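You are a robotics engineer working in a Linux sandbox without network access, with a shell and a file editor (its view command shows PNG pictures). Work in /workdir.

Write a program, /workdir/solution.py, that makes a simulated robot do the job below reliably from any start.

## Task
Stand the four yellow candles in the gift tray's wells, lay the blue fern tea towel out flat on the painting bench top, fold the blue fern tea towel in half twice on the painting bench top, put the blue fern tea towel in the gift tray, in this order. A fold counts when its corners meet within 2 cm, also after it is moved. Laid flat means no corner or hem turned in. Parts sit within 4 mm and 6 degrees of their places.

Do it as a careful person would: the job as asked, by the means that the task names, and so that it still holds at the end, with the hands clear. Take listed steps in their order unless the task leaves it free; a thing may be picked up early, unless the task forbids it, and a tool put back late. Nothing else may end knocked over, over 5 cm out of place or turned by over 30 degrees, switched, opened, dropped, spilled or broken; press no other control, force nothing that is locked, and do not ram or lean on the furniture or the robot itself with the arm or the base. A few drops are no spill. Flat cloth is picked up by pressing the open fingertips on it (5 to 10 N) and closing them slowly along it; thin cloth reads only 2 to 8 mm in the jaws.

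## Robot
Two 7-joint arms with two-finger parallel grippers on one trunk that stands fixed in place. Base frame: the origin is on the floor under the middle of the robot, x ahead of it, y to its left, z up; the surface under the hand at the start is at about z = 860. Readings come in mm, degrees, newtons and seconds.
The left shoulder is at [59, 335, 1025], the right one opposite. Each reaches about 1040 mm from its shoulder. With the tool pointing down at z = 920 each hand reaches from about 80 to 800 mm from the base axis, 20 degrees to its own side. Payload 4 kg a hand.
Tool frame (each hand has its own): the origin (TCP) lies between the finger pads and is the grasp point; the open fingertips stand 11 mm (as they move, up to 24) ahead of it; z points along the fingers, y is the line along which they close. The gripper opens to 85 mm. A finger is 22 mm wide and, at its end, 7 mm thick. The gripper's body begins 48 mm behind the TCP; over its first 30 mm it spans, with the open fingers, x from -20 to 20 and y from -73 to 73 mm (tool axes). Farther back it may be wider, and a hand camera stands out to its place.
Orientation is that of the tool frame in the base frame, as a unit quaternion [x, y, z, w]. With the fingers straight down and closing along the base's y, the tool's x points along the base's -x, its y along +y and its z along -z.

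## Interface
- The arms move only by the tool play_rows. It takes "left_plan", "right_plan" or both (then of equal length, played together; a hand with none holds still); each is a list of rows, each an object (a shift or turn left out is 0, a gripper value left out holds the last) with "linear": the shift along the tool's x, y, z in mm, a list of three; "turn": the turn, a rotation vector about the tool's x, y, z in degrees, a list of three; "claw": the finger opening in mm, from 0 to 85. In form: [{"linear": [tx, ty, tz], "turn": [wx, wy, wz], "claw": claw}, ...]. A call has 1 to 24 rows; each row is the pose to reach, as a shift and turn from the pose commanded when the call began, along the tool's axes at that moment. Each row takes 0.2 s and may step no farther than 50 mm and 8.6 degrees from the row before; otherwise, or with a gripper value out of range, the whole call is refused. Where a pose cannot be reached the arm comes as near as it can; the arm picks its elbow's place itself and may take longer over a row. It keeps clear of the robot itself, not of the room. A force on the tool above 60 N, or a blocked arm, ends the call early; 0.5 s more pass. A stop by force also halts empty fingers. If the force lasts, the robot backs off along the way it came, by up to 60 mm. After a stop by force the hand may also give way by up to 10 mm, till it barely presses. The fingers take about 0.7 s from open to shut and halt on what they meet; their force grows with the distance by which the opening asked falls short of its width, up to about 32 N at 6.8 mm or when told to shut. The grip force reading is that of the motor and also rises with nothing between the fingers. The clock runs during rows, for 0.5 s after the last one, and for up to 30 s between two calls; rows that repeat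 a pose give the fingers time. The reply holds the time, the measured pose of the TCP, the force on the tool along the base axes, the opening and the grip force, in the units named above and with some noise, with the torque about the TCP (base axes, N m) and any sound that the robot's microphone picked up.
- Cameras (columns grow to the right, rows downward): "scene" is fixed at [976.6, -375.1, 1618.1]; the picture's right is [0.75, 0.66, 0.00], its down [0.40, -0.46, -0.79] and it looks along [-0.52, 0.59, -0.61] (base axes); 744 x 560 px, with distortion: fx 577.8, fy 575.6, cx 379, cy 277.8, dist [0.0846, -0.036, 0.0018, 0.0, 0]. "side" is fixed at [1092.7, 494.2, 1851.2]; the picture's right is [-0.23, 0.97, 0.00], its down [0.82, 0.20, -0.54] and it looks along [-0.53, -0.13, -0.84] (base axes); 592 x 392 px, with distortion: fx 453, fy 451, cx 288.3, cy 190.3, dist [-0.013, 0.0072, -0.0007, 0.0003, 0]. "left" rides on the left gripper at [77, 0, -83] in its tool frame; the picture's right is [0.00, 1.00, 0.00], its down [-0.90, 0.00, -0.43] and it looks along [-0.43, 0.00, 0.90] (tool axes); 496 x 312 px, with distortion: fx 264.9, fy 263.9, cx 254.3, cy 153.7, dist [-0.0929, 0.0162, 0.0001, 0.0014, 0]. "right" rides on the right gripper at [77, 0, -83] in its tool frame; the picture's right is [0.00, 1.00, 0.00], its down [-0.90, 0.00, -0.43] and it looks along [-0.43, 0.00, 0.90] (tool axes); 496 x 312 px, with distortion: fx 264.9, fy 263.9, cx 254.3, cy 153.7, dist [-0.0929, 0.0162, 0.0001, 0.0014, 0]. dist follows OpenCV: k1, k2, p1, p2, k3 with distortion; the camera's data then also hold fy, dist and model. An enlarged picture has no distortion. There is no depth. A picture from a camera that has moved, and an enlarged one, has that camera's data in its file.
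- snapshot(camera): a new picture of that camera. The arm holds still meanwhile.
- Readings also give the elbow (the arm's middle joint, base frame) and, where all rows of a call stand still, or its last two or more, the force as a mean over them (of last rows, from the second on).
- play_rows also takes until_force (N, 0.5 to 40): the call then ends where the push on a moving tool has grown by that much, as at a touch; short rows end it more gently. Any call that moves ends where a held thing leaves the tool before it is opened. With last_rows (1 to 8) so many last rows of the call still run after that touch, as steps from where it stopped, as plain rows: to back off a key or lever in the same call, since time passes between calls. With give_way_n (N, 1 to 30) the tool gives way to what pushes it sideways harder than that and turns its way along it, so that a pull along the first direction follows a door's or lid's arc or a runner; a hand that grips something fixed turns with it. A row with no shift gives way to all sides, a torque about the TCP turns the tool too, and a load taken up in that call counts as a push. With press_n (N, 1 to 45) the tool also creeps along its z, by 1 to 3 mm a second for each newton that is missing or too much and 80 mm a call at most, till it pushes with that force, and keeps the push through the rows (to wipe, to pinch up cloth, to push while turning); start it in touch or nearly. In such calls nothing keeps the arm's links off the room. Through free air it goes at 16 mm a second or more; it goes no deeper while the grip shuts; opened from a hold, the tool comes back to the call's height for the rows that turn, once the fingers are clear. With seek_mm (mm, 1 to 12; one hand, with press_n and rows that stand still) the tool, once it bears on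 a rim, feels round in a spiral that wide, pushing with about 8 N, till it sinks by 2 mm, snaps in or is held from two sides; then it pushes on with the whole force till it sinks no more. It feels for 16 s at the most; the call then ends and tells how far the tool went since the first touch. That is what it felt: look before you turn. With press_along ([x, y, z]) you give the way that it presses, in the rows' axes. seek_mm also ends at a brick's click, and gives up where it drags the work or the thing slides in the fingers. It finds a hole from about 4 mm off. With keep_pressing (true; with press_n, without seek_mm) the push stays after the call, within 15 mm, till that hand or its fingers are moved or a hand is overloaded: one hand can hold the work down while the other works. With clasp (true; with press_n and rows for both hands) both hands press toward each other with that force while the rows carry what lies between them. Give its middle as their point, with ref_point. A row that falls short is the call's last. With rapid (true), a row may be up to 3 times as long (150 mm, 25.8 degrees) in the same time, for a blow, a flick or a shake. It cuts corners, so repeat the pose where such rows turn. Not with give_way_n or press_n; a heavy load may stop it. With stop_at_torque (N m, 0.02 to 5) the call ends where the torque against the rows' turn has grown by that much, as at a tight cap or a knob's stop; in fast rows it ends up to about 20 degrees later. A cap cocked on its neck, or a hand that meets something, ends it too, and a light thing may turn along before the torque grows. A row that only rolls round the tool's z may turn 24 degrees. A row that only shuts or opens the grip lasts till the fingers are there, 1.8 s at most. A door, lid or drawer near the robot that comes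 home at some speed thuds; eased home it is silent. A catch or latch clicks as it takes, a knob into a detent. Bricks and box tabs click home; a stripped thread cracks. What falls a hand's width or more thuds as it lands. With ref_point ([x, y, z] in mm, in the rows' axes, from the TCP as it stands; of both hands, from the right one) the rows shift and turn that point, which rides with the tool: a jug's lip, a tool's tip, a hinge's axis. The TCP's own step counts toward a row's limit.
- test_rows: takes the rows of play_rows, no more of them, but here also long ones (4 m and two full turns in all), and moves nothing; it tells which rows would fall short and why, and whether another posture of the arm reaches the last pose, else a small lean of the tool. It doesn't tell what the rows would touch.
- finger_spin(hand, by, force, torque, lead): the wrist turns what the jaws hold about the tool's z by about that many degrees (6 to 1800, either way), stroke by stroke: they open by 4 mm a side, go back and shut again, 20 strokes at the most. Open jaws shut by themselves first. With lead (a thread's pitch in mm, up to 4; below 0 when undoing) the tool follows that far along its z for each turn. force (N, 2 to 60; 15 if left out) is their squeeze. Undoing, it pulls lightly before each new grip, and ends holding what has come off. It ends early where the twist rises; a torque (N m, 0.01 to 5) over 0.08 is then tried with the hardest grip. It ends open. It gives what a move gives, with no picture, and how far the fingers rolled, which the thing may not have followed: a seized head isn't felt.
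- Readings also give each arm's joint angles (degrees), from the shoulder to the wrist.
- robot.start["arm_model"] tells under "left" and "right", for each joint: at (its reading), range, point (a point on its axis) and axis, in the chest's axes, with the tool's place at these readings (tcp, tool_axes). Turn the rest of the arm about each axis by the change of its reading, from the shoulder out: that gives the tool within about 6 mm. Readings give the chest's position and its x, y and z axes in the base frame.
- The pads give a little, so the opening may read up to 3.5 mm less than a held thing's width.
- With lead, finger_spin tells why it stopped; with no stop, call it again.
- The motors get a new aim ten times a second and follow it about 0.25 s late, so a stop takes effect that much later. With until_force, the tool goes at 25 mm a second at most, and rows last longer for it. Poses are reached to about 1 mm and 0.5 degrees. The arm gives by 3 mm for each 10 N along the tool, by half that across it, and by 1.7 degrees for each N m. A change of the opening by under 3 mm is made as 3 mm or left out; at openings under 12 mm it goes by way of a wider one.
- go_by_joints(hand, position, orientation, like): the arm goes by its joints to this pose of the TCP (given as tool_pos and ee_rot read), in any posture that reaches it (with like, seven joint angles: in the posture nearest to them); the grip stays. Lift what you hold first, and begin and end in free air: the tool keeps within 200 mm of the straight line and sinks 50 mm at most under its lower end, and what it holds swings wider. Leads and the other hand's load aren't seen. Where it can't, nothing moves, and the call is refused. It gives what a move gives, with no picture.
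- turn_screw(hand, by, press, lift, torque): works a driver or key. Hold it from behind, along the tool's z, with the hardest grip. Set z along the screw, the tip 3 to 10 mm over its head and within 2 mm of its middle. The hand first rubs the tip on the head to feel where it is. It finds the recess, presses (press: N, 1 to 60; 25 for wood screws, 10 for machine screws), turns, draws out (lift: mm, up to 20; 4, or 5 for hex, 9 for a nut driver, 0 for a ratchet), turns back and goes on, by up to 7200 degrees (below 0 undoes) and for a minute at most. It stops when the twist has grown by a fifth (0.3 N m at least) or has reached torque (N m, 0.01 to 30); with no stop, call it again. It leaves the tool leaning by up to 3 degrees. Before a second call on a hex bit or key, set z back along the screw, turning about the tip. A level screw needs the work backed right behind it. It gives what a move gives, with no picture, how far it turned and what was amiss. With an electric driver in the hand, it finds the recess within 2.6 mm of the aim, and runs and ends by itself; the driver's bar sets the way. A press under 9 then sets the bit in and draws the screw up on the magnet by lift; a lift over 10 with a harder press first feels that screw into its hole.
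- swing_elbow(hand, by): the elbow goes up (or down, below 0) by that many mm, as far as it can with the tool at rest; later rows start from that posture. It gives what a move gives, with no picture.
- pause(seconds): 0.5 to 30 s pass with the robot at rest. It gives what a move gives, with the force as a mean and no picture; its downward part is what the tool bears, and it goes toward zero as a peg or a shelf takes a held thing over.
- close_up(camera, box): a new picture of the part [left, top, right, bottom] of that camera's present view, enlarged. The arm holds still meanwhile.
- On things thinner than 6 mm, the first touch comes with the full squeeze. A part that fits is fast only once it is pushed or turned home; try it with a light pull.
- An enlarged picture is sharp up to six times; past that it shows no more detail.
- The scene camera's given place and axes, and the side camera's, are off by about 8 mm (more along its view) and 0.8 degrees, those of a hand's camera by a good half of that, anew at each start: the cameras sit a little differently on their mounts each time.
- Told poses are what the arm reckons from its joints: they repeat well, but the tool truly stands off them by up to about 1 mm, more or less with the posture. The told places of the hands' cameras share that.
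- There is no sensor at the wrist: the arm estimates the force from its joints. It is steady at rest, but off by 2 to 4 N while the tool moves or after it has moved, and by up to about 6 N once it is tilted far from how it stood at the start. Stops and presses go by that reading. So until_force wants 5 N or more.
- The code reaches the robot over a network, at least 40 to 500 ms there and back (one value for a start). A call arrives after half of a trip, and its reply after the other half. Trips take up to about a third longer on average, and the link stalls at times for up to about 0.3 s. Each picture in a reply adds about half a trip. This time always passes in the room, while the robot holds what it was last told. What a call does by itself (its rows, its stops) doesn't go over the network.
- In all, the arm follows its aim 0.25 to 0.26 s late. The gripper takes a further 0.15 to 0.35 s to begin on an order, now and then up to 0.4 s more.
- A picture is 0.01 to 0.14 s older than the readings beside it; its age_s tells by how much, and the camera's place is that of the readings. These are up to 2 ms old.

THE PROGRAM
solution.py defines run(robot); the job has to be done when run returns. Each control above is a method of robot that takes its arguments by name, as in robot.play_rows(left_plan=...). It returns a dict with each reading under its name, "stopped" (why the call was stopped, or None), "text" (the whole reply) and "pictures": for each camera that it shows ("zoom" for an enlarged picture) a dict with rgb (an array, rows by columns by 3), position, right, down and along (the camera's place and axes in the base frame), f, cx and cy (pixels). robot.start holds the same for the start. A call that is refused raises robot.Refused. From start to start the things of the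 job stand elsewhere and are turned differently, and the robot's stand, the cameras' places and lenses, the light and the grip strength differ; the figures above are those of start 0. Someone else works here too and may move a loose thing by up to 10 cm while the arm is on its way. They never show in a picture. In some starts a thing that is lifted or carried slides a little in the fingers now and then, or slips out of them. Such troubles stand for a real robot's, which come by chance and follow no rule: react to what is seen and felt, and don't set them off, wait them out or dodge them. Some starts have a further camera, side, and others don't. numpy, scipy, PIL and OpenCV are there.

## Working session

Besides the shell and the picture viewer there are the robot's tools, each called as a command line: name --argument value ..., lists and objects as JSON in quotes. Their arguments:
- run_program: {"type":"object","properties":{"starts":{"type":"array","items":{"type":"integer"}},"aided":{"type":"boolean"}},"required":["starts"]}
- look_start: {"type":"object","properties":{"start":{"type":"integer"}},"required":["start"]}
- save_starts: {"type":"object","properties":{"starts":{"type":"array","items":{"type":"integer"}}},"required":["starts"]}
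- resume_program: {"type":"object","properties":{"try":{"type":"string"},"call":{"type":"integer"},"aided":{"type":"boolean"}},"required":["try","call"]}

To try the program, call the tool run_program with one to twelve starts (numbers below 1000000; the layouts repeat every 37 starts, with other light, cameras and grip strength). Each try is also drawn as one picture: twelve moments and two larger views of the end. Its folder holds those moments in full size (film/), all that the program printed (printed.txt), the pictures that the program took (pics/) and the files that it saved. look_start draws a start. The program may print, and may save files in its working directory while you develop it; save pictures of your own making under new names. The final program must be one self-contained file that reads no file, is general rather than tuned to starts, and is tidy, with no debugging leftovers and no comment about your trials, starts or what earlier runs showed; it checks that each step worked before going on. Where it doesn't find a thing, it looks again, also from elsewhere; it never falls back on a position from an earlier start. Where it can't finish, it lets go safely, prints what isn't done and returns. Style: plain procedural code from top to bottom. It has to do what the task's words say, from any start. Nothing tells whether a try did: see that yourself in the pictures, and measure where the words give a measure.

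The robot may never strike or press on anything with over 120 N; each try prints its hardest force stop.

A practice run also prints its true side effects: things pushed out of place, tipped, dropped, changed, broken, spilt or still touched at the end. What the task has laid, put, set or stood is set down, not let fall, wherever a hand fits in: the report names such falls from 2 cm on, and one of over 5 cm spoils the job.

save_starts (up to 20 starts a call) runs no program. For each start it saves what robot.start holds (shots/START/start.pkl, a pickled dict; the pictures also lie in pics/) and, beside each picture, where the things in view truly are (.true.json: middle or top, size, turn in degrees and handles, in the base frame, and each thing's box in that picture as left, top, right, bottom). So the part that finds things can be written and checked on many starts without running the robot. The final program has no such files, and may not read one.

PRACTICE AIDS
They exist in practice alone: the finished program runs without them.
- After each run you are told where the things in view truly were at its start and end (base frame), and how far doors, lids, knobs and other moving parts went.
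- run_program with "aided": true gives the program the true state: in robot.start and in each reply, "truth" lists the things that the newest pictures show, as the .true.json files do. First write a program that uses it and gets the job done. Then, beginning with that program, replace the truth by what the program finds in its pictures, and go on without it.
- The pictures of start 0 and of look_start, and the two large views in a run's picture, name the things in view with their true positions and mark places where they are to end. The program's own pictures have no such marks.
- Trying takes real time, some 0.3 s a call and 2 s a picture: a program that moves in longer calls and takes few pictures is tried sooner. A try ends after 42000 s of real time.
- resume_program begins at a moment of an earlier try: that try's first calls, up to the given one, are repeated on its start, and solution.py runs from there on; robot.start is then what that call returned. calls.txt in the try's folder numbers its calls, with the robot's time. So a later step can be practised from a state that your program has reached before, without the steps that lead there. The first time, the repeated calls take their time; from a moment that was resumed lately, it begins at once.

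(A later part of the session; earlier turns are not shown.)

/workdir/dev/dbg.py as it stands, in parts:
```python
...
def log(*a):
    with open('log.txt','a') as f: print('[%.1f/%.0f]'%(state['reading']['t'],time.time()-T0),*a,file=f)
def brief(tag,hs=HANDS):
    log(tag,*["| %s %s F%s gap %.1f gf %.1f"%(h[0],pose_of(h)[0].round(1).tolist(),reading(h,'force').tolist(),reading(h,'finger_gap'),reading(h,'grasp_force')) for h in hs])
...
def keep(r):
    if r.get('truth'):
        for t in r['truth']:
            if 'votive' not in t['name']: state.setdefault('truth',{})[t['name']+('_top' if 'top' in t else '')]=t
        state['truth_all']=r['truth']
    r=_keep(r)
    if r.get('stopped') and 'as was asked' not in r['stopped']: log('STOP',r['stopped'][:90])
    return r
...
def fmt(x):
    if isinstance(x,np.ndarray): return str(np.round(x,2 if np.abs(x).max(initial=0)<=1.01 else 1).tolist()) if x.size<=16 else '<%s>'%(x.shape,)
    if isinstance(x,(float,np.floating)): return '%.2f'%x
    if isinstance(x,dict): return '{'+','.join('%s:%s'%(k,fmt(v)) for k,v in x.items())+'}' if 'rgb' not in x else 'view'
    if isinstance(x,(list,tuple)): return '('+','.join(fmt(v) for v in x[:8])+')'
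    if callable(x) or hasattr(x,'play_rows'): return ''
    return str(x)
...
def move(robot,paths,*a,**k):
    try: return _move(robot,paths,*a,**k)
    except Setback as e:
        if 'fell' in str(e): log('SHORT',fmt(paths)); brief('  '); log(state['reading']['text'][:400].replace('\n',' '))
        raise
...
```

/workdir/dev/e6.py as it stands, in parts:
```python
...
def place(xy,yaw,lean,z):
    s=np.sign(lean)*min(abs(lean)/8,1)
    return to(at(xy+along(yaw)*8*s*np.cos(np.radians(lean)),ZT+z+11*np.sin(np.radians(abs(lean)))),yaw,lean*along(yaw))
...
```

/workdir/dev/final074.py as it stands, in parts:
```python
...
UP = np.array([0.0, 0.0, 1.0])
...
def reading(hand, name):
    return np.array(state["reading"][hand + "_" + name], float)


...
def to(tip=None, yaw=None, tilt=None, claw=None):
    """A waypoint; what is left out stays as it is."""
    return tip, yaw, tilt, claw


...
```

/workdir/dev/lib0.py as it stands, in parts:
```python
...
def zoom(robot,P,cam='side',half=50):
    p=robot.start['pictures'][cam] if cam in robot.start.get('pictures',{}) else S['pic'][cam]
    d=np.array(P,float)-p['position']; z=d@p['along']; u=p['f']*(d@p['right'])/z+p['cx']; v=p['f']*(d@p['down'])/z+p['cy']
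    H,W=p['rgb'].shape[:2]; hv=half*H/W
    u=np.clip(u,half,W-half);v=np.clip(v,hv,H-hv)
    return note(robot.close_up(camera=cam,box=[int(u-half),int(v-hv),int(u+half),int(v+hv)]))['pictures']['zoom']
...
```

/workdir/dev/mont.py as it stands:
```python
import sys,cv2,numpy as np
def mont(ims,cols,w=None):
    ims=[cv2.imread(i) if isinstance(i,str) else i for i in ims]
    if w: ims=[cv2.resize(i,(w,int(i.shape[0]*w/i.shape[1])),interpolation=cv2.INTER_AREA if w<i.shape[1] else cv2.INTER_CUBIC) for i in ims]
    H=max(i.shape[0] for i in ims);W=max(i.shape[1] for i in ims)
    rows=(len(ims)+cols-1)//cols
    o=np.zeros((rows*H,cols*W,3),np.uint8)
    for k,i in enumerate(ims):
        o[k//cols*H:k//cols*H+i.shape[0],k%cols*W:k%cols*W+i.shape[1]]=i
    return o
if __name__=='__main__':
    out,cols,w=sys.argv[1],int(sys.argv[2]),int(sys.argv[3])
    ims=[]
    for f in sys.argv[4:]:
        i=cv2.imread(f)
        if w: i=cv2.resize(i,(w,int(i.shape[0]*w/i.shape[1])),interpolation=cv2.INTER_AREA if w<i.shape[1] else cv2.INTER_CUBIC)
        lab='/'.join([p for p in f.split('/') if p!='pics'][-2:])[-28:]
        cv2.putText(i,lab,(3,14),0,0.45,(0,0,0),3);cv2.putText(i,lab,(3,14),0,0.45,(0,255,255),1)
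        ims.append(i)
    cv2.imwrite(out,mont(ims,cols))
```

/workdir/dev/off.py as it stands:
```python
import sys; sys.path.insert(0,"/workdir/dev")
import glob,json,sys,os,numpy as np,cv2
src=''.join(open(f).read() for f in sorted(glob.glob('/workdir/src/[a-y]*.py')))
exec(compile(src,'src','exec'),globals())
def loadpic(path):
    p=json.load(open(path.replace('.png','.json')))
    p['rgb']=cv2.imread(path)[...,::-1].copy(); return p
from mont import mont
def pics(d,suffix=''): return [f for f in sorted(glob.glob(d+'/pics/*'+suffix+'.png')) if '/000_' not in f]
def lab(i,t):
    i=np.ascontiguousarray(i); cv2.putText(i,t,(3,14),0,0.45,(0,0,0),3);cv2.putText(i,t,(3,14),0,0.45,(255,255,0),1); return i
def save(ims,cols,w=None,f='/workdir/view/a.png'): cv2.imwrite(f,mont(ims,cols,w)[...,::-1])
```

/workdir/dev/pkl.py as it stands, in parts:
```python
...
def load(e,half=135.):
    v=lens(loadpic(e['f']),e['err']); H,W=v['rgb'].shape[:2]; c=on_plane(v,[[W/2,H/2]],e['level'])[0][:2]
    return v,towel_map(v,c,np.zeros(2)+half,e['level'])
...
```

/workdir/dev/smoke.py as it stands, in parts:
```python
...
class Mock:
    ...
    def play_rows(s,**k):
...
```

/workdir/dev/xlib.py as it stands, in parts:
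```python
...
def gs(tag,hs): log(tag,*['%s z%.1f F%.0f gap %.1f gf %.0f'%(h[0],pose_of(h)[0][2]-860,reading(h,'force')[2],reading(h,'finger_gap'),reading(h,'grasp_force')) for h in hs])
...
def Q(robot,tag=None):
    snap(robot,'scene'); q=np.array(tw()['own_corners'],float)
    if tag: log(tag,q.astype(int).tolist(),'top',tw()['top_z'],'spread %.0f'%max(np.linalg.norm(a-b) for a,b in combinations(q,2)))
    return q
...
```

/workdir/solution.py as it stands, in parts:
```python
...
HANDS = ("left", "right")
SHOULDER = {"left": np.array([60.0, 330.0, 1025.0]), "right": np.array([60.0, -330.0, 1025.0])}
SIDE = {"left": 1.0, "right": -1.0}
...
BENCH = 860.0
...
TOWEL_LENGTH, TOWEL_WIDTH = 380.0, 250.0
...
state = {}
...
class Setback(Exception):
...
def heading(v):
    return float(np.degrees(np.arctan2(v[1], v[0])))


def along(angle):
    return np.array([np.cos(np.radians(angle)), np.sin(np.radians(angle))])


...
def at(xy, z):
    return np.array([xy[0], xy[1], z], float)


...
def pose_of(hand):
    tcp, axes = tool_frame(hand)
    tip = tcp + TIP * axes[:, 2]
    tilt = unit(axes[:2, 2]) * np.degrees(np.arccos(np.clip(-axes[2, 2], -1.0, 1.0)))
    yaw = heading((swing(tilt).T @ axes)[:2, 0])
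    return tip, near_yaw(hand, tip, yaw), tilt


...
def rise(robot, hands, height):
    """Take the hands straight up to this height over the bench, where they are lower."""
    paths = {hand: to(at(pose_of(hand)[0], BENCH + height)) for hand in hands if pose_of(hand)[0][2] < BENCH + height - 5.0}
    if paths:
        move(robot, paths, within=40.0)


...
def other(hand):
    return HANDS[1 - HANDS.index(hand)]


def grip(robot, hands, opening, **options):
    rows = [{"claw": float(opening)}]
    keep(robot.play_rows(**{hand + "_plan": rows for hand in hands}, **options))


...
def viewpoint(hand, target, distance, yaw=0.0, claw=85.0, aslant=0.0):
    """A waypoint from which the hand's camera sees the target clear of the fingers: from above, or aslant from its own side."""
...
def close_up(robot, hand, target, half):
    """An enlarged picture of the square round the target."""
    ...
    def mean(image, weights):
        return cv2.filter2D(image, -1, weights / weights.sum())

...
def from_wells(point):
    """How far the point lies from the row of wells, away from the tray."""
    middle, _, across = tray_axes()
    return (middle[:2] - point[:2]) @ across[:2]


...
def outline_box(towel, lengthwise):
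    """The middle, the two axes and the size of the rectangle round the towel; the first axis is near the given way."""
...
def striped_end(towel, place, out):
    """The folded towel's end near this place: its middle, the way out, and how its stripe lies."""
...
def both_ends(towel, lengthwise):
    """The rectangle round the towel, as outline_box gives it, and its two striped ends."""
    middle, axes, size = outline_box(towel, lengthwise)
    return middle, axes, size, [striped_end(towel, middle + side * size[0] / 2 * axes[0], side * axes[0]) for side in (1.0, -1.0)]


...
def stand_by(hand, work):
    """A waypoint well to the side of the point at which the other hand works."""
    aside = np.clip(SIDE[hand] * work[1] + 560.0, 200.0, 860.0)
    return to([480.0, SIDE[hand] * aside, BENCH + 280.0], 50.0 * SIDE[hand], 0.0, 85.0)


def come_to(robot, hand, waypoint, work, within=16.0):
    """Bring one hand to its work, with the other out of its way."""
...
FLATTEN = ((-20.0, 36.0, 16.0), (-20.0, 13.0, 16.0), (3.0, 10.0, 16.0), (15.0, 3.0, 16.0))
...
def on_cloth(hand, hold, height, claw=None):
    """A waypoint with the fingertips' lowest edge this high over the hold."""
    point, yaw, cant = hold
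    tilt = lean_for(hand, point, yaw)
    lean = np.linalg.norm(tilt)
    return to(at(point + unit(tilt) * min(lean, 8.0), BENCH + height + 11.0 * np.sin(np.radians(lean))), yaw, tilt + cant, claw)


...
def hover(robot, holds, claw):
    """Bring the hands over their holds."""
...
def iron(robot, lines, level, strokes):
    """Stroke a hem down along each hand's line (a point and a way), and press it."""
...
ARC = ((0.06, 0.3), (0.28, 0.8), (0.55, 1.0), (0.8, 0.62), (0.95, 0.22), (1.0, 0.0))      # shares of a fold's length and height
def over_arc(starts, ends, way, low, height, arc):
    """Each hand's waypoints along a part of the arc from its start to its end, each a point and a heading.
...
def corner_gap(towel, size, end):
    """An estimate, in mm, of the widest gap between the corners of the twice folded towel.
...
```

```bash
cd /workdir; cat > dev/y9.py <<'E'
import json
def setup(robot,n):
    E=json.load(open('/workdir/dev/errs.json'))[str(n)]
    state['error']={h:np.array(v) for h,v in E['error'].items()}; state['finger row']=E['row']
def side_view(robot,tag,slants=(60.,),yaw=110.):
    q=Q(robot)
    towel=_look(robot,'right',q.mean(0)[:2]+[-60,90],300.,BENCH+5.)
    near,(way,_),size=outline_box(towel,along(-90.))
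    end=striped_end(towel,near+size[0]/2*way,way)
    log(tag,'gate %.1f'%corner_gap(towel,size,end),'size',fmt(size)); Q(robot,tag)
    corner=near+size[0]/2*way+size[1]/2*along(heading(way)+90.)
    target=at(corner,BENCH+12.)
    for s in slants:
        hand=min(HANDS,key=lambda h:np.linalg.norm(corner+400*along(yaw)-SHOULDER[h][:2]))
        come_to(robot,hand,viewpoint(hand,target,300.,yaw,aslant=s),target,150.)
        close_up(robot,hand,target,60.); log('SIDE',hand,fmt(corner),fmt(way)); brief('  ',[hand])
def f2(robot,n,opening,inset,cant,pleat,back,press=9.5,wipe=None):
    setup(robot,n); q=Q(robot,'strip')
    towel=_look(robot,'right',q.mean(0)[:2]-[60,0],400.,BENCH+3.)
    near,axes,size,ends=both_ends(towel,along(90.))
    first,second=sorted(ends,key=lambda end:from_wells(end['place']))
    point,way=first['place']-inset*first['out'],second['out']
    end=second['place']-back*way+[2.,0.]
    hand=min(HANDS,key=lambda hand:np.linalg.norm([point,end]-SHOULDER[hand][:2],axis=1).max())
    side=90.*np.sign(way[1]); start=point,heading(-first['out'])-side
    hold=(*start,-cant*first['out'])
    hover(robot,{hand:hold},opening); drop=13.*((opening/85.)**3-(50/85.)**3)
    move(robot,{hand:[on_cloth(hand,hold,1.+h-drop) for h in (25.,3.)]}); gs('down',[hand])
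    keep(robot.play_rows(**{hand+'_plan':[{},{},{},{'claw':0.}]},press_n=press)); gs('shut',[hand]); Q(robot,'pinched')
    move(robot,{other(hand):stand_by(other(hand),max(point,end,key=lambda place:-SIDE[hand]*place[1]))},idle=other(hand))
    arc=over_arc({hand:start},{hand:(end,heading(way)-side)},way,BENCH+16.,120.,ARC)
    k=pleat/32.
    move(robot,arc,speed=150.); gs('over',[hand]); end=pose_of(hand)[0][:2]; Q(robot,'held')
    grip(robot,[hand],30.)
    iron(robot,{hand:(end,way)},BENCH+5.,wipe or ((10.,9.,30.),(pleat-2.,7.,30.),(pleat+10.,3.,30.)))
    rise(robot,[hand],40.); Q(robot,'wiped')
    iron(robot,{hand:(end+(pleat-32.)*way+(TOWEL_WIDTH/4-13.)*along(heading(way)-side),way)},BENCH+6.,FLATTEN)
    side_view(robot,'RESULT')
E
cat > dev/xb.sh <<'E'
cd /workdir; cat src/[a-y]*.py dev/dbg.py > solution.py; echo "_look=look_at_towel" >> solution.py; cat dev/xlib.py dev/$1.py >> solution.py; python3 -c "import solution"
E
sh dev/xb.sh y9; cat > dev/queue.txt <<'E'
f2(robot,279,62.,21.,2.0,43.,64.)
f2(robot,279,50.,14.,2.4,32.,50.5)
E
```

```text
(no output)
```

resume_program --try "074_start279" --call 233 --aided true

```text
start 279: the program ran to its end; ended at 529 s after 32 calls; force stops 0; side effects: none; picture: runs/077_start279/film.png
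truly, at the start (base frame, mm): beeswax votive middle [447.0, 295.0, 898.0], turned -90.0 degrees; beeswax votive middle [512.0, 295.0, 898.0], turned -90.0 degrees; beeswax votive middle [612.0, 216.0, 877.0], turned -1.0 degrees; beeswax votive middle [722.0, 298.0, 878.0], turned -91.0 degrees; blue fern tea towel middle [540.0, -265.0, 882.0], its own corners [[434.0, -351.0, 862.0], [562.0, -302.0, 861.0], [668.0, -229.0, 864.0], [456.0, -228.0, 861.0]], 27% lying open; painting bench top top [840.0, 350.0, 860.0], turned -90.0 degrees; gift tray top [545.0, 497.0, 872.0], turned -90.0 degrees; gift parts board middle [545.0, 430.0, 864.0], turned -90.0 degrees; gift tray middle [545.0, 470.0, 881.0], turned -90.0 degrees; glass muller middle [830.0, -150.0, 910.0], turned 90.0 degrees
truly, at the end (base frame, mm): beeswax votive middle [459.0, 378.0, 902.0], turned -90.0 degrees; beeswax votive middle [517.0, 379.0, 902.0], turned -96.0 degrees; beeswax votive middle [631.0, 378.0, 902.0], turned 119.0 degrees; beeswax votive middle [575.0, 379.0, 902.0], turned -9.0 degrees; blue fern tea towel middle [520.0, -77.0, 865.0], its own corners [[575.0, -166.0, 861.0], [578.0, -159.0, 862.0], [581.0, -173.0, 870.0], [586.0, -162.0, 871.0]], 27% lying open; painting bench top top [840.0, 350.0, 860.0], turned -90.0 degrees; gift tray top [545.0, 498.0, 872.0], turned -90.0 degrees; glass muller middle [830.0, -150.0, 910.0], turned 90.0 degrees; wooden palette middle [780.0, -330.0, 862.0], turned -86.0 degrees
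truly, parts that move: painting bench top right drawer slides from 0 (shut) to 601 (open) mm: 0 at the start, 0 to 0 on the way, 0 at the end; painting bench top left drawer slides from 0 (shut) to 601 (open) mm: 0 at the start, 0 to 0 on the way, 0 at the end; painting bench bottom right drawer slides from 0 (shut) to 601 (open) mm: 0 at the start, 0 to 0 on the way, 0 at the end; painting bench bottom left drawer slides from 0 (shut) to 601 (open) mm: 0 at the start, 0 to 0 on the way, 0 at the end; painting bench top far right drawer slides from 0 (shut) to 601 (open) mm: 0 at the start, 0 to 0 on the way, 0 at the end; painting bench bottom far right drawer slides from 0 (shut) to 601 (open) mm: 0 at the start, 0 to 0 on the way, 0 at the end
```

```bash
cd /workdir; cat runs/077*/log.txt | cut -c1-220
```

```text
[472.5/1528] EXP f2(robot,279,62.,21.,2.0,43.,64.)
[472.5/1531] strip [[580, -189, 862], [579, -175, 864], [576, 189, 864], [580, 187, 864]] top 876.0 spread 378
[484.4/1544] down l z1.3 F1 gap 62.3 gf 0
[490.7/1589] shut l z1.6 F10 gap 7.3 gf 9
[490.7/1593] pinched [[576, -165, 862], [574, -152, 864], [556, 202, 869], [563, 199, 862]] top 890.0 spread 368
[497.8/1667] over l z10.3 F1 gap 2.8 gf 42
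[497.8/1671] held [[576, -165, 861], [575, -152, 863], [569, -106, 895], [570, -98, 882]] top 898.0 spread 70
[504.3/1729] wiped [[575, -166, 861], [574, -153, 862], [577, -171, 881], [583, -155, 883]] top 887.0 spread 26
[519.6/1771] RESULT gate 24.2 size [195.3, 136.3]
[519.6/1775] RESULT [[575, -166, 861], [578, -159, 862], [581, -173, 870], [586, -162, 871]] top 882.0 spread 16
[529.0/1784] SIDE left [587.8, -174.9] [0.02, -1.0]
[529.0/1784]    | l [544.2, -50.7, 994.5] F[3.6, 0.1, 3.4] gap 85.0 gf 0.0
```

```bash
cd /workdir; for d in runs/073_* runs/068_*; do echo $d $(grep -A3 "DO fold_across" $d/log.txt | grep shut | sed 's/.*z\([-0-9]*\) gap \([0-9.]*\) gf \([0-9]*\).*/\2@\3(z\1)/' | tr '\n' ' '); done; cat > dev/zl2.py <<'E'
exec(open('/workdir/dev/off.py').read())
rows=[]
for d in sys.argv[3:]:
    fs=sorted(glob.glob(d+'/pics/*_zoom.png'),key=lambda f:int(f.split('/')[-1].split('_')[0]))
    for f in eval('fs[%s]'%sys.argv[2]): rows.append(lab(cv2.resize(loadpic(f)['rgb'],(420,264),interpolation=cv2.INTER_AREA),d[5:8]+' '+f.split('/')[-1][:3]))
save(rows,int(sys.argv[1]))
E
python3 dev/zl2.py 3 : runs/077_start279
```

```text
runs/073_start222 5.9@22(z2)
runs/073_start223 5.2@33(z2) 3.5@33(z2) 4.3@33(z2)
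runs/073_start225 4.8@42(z2) 8.0@27(z2)
runs/073_start226 4.8@42(z2)
runs/073_start227 3.1@42(z1) 4.3@42(z1)
runs/073_start229 4.7@42(z2) 4.7@42(z2)
runs/073_start231 4.9@28(z2) 6.8@20(z2)
runs/073_start232 8.0@21(z2)
runs/073_start234 4.9@42(z2)
runs/073_start236 4.8@13(z2)
runs/073_start248 9.5@42(z2)
runs/073_start255 4.8@29(z2) 5.2@43(z2) 4.5@43(z2)
runs/068_start150 4.4@44(z2)
runs/068_start154 5.6@24(z2) 2.4@35(z2) 7.2@26(z2)
runs/068_start156 5.6@24(z2)
runs/068_start159 5.3@41(z2)
runs/068_start161 2.8@35(z2) 3.7@7(z2) 5.3@22(z2) 2.5@34(z1) 5.9@27(z2)
runs/068_start163 3.0@35(z2) 4.6@45(z2) 3.4@18(z2) 4.2@27(z2)
runs/068_start165 7.7@8(z2) 5.2@5(z2) 9.1@14(z2)
runs/068_start167 5.6@22(z0)
runs/068_start170 4.8@44(z2)
runs/068_start175 4.8@31(z2)
runs/068_start179 6.5@28(z2) 5.7@24(z2)
runs/068_start182 8.8@28(z2) 5.1@38(z2)
```

View /workdir/view/a.png

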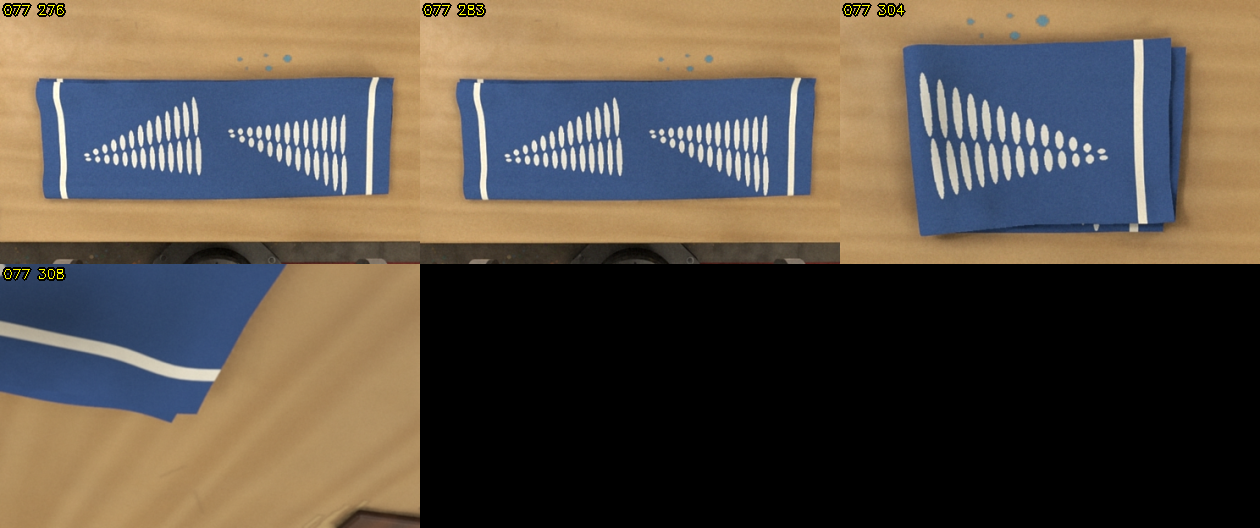

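```bash
cd /workdir; cat >> dev/y9.py <<'E'
def tipshot(robot,hand):
    tip=pose_of(hand)[0]
    close_up(robot,hand,tip,45.)
def pn(robot,n,*variants):
    setup(robot,n)
    for k,(opening,inset,cant,press,steps) in enumerate(variants):
        q=Q(robot,'strip')
        towel=_look(robot,'right',q.mean(0)[:2]-[60,0],400.,BENCH+3.)
        ends=both_ends(towel,along(90.))[3]; first=ends[k]; hand=HANDS[k]
        point=first['place']-inset*first['out']; hold=(point,heading(-first['out'])+90.*SIDE[hand],-cant*first['out'])
        hover(robot,{hand:hold},opening); drop=13.*((opening/85.)**3-(50/85.)**3)
        move(robot,{hand:[on_cloth(hand,hold,1.+h-drop) for h in (25.,3.)]}); m0=reading(hand,'moment'); gs('down',[hand])
        keep(robot.play_rows(**{hand+'_plan':[{},{},{}]+[{'claw':c} for c in steps]},press_n=press)); gs('shut',[hand]); log('tilt',fmt(pose_of(hand)[2]),'moment',fmt(reading(hand,'moment')-m0))
        tipshot(robot,hand); Q(robot,'pinched')
        move(robot,{hand:to(at(point-20*first['out'],BENCH+45.))},speed=100.); gs('lifted',[hand]); tipshot(robot,hand)
        zoom(robot,pose_of(hand)[0]-20*UP,'scene',62)
        if k+1<len(variants):
            move(robot,{hand:to(at(point,BENCH+12.))},speed=100.); grip(robot,[hand],50.)
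E
sh dev/xb.sh y9; cat > dev/queue.txt <<'E'
pn(robot,279,(50.,14.,2.4,9.5,[0.]),(50.,14.,2.4,9.5,[0.]))
pn(robot,279,(50.,14.,0.5,9.5,[0.]),(62.,21.,2.0,9.5,[0.]))
pn(robot,279,(62.,21.,2.0,9.5,[0.]),(50.,14.,2.4,9.5,[40.,30.,20.,0.]))
E
```

```text
(no output)
```

resume_program --try "074_start279" --call 233 --aided true

```text
start 279: the program ran to its end; ended at 516 s after 32 calls; force stops 0; side effects: fern towel is still touched; picture: runs/078_start279/film.png
truly, at the start (base frame, mm): beeswax votive middle [447.0, 295.0, 898.0], turned -90.0 degrees; beeswax votive middle [512.0, 295.0, 898.0], turned -90.0 degrees; beeswax votive middle [612.0, 216.0, 877.0], turned -1.0 degrees; beeswax votive middle [722.0, 298.0, 878.0], turned -91.0 degrees; blue fern tea towel middle [540.0, -265.0, 882.0], its own corners [[434.0, -351.0, 862.0], [562.0, -302.0, 861.0], [668.0, -229.0, 864.0], [456.0, -228.0, 861.0]], 27% lying open; painting bench top top [840.0, 350.0, 860.0], turned -90.0 degrees; gift tray top [545.0, 497.0, 872.0], turned -90.0 degrees; gift parts board middle [545.0, 430.0, 864.0], turned -90.0 degrees; gift tray middle [545.0, 470.0, 881.0], turned -90.0 degrees; glass muller middle [830.0, -150.0, 910.0], turned 90.0 degrees
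truly, at the end (base frame, mm): beeswax votive middle [459.0, 378.0, 902.0], turned -90.0 degrees; beeswax votive middle [517.0, 379.0, 902.0], turned -96.0 degrees; beeswax votive middle [631.0, 378.0, 902.0], turned 119.0 degrees; beeswax votive middle [575.0, 379.0, 902.0], turned -9.0 degrees; blue fern tea towel middle [516.0, 12.0, 869.0], its own corners [[552.0, -163.0, 891.0], [560.0, -152.0, 914.0], [576.0, 189.0, 863.0], [578.0, 196.0, 861.0]], 46% lying open; painting bench top top [840.0, 350.0, 860.0], turned -90.0 degrees; gift tray top [545.0, 498.0, 872.0], turned -90.0 degrees; gift tray middle [545.0, 471.0, 881.0], turned -90.0 degrees; gift parts board middle [545.0, 430.0, 864.0], turned -90.0 degrees; glass muller middle [830.0, -150.0, 910.0], turned 90.0 degrees; wooden palette middle [780.0, -330.0, 862.0], turned -86.0 degrees
```

resume_program --try "074_start279" --call 233 --aided true

```text
start 279: the program ran to its end; ended at 513 s after 32 calls; force stops 0; side effects: fern towel is still touched; picture: runs/079_start279/film.png
truly, at the start (base frame, mm): beeswax votive middle [447.0, 295.0, 898.0], turned -90.0 degrees; beeswax votive middle [512.0, 295.0, 898.0], turned -90.0 degrees; beeswax votive middle [612.0, 216.0, 877.0], turned -1.0 degrees; beeswax votive middle [722.0, 298.0, 878.0], turned -91.0 degrees; blue fern tea towel middle [540.0, -265.0, 882.0], its own corners [[434.0, -351.0, 862.0], [562.0, -302.0, 861.0], [668.0, -229.0, 864.0], [456.0, -228.0, 861.0]], 27% lying open; painting bench top top [840.0, 350.0, 860.0], turned -90.0 degrees; gift tray top [545.0, 497.0, 872.0], turned -90.0 degrees; gift parts board middle [545.0, 430.0, 864.0], turned -90.0 degrees; gift tray middle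 [545.0, 470.0, 881.0], turned -90.0 degrees; glass muller middle [830.0, -150.0, 910.0], turned 90.0 degrees
truly, at the end (base frame, mm): beeswax votive middle [459.0, 378.0, 902.0], turned -90.0 degrees; beeswax votive middle [517.0, 379.0, 902.0], turned -96.0 degrees; beeswax votive middle [631.0, 378.0, 902.0], turned 119.0 degrees; beeswax votive middle [575.0, 379.0, 902.0], turned -9.0 degrees; blue fern tea towel middle [518.0, -1.0, 870.0], its own corners [[561.0, -166.0, 880.0], [557.0, -159.0, 895.0], [573.0, 183.0, 863.0], [578.0, 182.0, 861.0]], 45% lying open; painting bench top top [840.0, 350.0, 860.0], turned -90.0 degrees; gift tray top [545.0, 498.0, 872.0], turned -90.0 degrees; gift tray middle [545.0, 471.0, 881.0], turned -90.0 degrees; gift parts board middle [545.0, 430.0, 864.0], turned -90.0 degrees; glass muller middle [830.0, -150.0, 910.0], turned 90.0 degrees; wooden palette middle [780.0, -330.0, 862.0], turned -86.0 degrees
```

resume_program --try "074_start279" --call 233 --aided true

```text
start 279: the program ran to its end; ended at 515 s after 32 calls; force stops 0; side effects: fern towel is still touched; picture: runs/080_start279/film.png
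truly, at the start (base frame, mm): beeswax votive middle [447.0, 295.0, 898.0], turned -90.0 degrees; beeswax votive middle [512.0, 295.0, 898.0], turned -90.0 degrees; beeswax votive middle [612.0, 216.0, 877.0], turned -1.0 degrees; beeswax votive middle [722.0, 298.0, 878.0], turned -91.0 degrees; blue fern tea towel middle [540.0, -265.0, 882.0], its own corners [[434.0, -351.0, 862.0], [562.0, -302.0, 861.0], [668.0, -229.0, 864.0], [456.0, -228.0, 861.0]], 27% lying open; painting bench top top [840.0, 350.0, 860.0], turned -90.0 degrees; gift tray top [545.0, 497.0, 872.0], turned -90.0 degrees; gift parts board middle [545.0, 430.0, 864.0], turned -90.0 degrees; gift tray middle [545.0, 470.0, 881.0], turned -90.0 degrees; glass muller middle [830.0, -150.0, 910.0], turned 90.0 degrees
truly, at the end (base frame, mm): beeswax votive middle [459.0, 378.0, 902.0], turned -90.0 degrees; beeswax votive middle [517.0, 379.0, 902.0], turned -96.0 degrees; beeswax votive middle [631.0, 378.0, 902.0], turned 119.0 degrees; beeswax votive middle [575.0, 379.0, 902.0], turned -9.0 degrees; blue fern tea towel middle [517.0, 10.0, 869.0], its own corners [[552.0, -164.0, 892.0], [561.0, -153.0, 914.0], [573.0, 196.0, 862.0], [575.0, 193.0, 861.0]], 46% lying open; painting bench top top [840.0, 350.0, 860.0], turned -90.0 degrees; gift tray top [545.0, 498.0, 872.0], turned -90.0 degrees; gift tray middle [545.0, 471.0, 881.0], turned -90.0 degrees; gift parts board middle [545.0, 430.0, 864.0], turned -90.0 degrees; glass muller middle [830.0, -150.0, 910.0], turned 90.0 degrees; wooden palette middle [780.0, -330.0, 862.0], turned -86.0 degrees
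```

```bash
cd /workdir; cat runs/07[89]*/log.txt runs/080*/log.txt | cut -c1-160; python3 dev/zl2.py 3 '2:5]+fs[6:9' runs/078* runs/079* runs/080*
```

```text
[472.5/6] EXP pn(robot,279,(50.,14.,2.4,9.5,[0.]),(50.,14.,2.4,9.5,[0.]))
[472.5/9] strip [[580, -189, 862], [579, -175, 864], [576, 189, 864], [580, 187, 864]] top 876.0 spread 378
[484.4/29] down l z3.8 F1 gap 50.4 gf 0
[490.6/76] shut l z1.5 F9 gap 6.6 gf 22
[490.6/76] tilt [0.2, -2.6] moment [-0.09, 0.21, -0.04]
[490.6/84] pinched [[578, -174, 863], [576, -161, 864], [555, 194, 883], [563, 195, 879]] top 886.0 spread 370
[493.0/100] lifted l z39.9 F0 gap 4.9 gf 43
[496.2/127] strip [[575, -164, 863], [574, -151, 864], [574, 204, 863], [575, 212, 861]] top 880.0 spread 376
[509.8/155] down r z3.7 F-0 gap 50.4 gf 0
[512.6/180] shut r z1.5 F9 gap 6.3 gf 25
[512.6/180] tilt [0.2, 2.9] moment [0.31, 0.11, -0.2]
[512.6/190] pinched [[562, -176, 863], [565, -167, 877], [576, 190, 863], [578, 197, 861]] top 884.0 spread 373
[515.2/213] lifted r z36.9 F0 gap 5.9 gf 24
[472.5/5] EXP pn(robot,279,(50.,14.,0.5,9.5,[0.]),(62.,21.,2.0,9.5,[0.]))
[472.5/8] strip [[580, -189, 862], [579, -175, 864], [576, 189, 864], [580, 187, 864]] top 876.0 spread 378
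[483.7/28] down l z3.8 F2 gap 50.4 gf 0
[487.2/55] shut l z1.8 F9 gap 5.9 gf 28
[487.2/55] tilt [0.1, -1.0] moment [0.0, 0.21, -0.13]
[487.2/61] pinched [[579, -174, 862], [577, -161, 864], [556, 194, 881], [562, 195, 878]] top 885.0 spread 370
[489.1/73] lifted l z39.9 F0 gap 5.9 gf 28
[492.5/103] strip [[579, -174, 862], [577, -161, 864], [573, 203, 862], [578, 202, 861]] top 876.0 spread 377
[505.8/124] down r z1.7 F-0 gap 62.3 gf 0
[509.3/147] shut r z1.5 F10 gap 14.3 gf 38
[509.3/147] tilt [0.4, 2.5] moment [-0.03, 0.13, -0.1]
[509.3/154] pinched [[568, -186, 861], [565, -174, 863], [573, 183, 863], [578, 182, 861]] top 880.0 spread 369
[512.0/173] lifted r z38.4 F-0 gap 14.3 gf 36
[472.5/9] EXP pn(robot,279,(62.,21.,2.0,9.5,[0.]),(50.,14.,2.4,9.5,[40.,30.,20.,0.]))
[472.5/14] strip [[580, -189, 862], [579, -175, 864], [576, 189, 864], [580, 187, 864]] top 876.0 spread 378
[483.8/34] down l z1.3 F2 gap 62.3 gf 0
[490.1/75] shut l z1.6 F10 gap 6.3 gf 10
[490.1/75] tilt [0.3, -1.9] moment [-0.08, 0.14, -0.11]
[490.1/86] pinched [[575, -165, 863], [574, -152, 864], [556, 202, 867], [564, 199, 862]] top 889.0 spread 368
[493.2/105] lifted l z40.1 F-0 gap 2.8 gf 42
[496.6/135] strip [[575, -165, 862], [574, -152, 864], [561, 206, 861], [571, 205, 861]] top 890.0 spread 371
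[509.4/152] down r z3.3 F-1 gap 50.4 gf 0
[512.9/167] shut r z1.6 F10 gap 5.9 gf 28
[512.9/167] tilt [0.3, 2.4] moment [0.28, -0.15, -0.12]
[512.9/175] pinched [[562, -178, 861], [565, -170, 874], [573, 195, 862], [575, 193, 861]] top 882.0 spread 373
[514.8/181] lifted r z38.4 F-0 gap 5.9 gf 27
```

View /workdir/view/a.png

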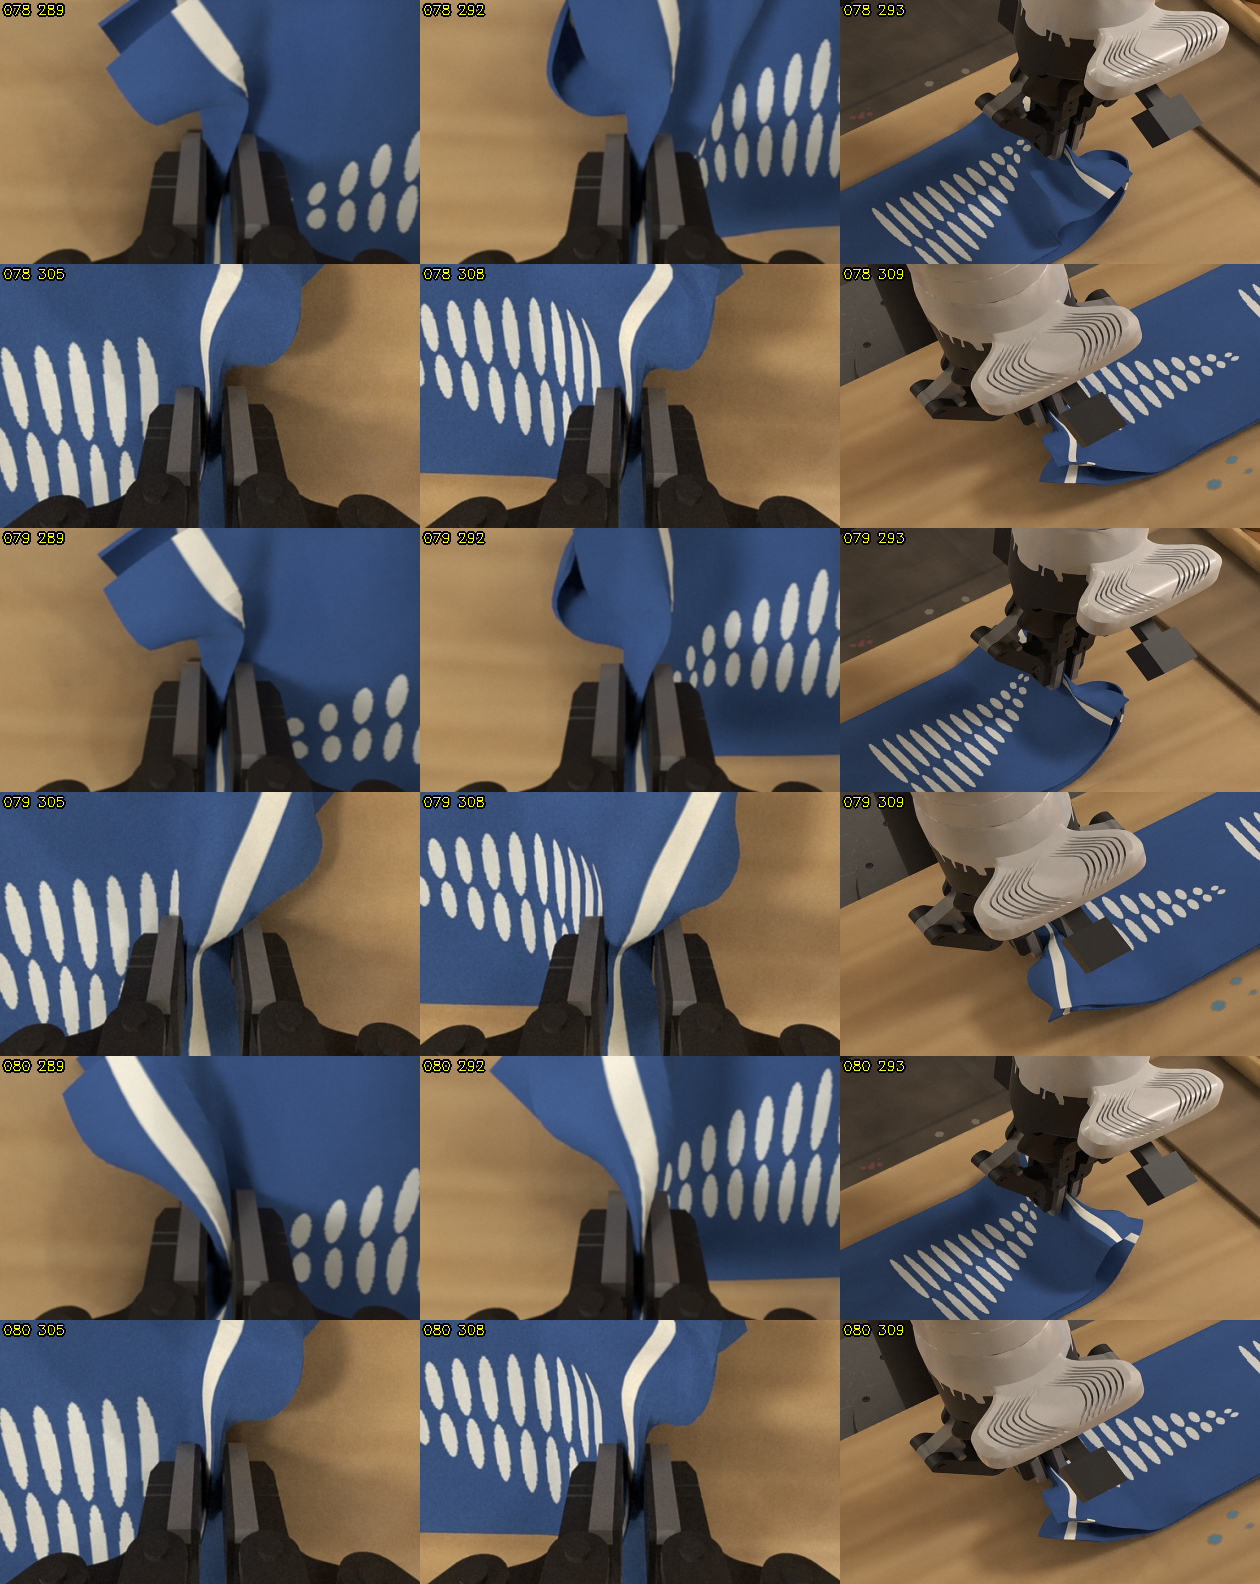

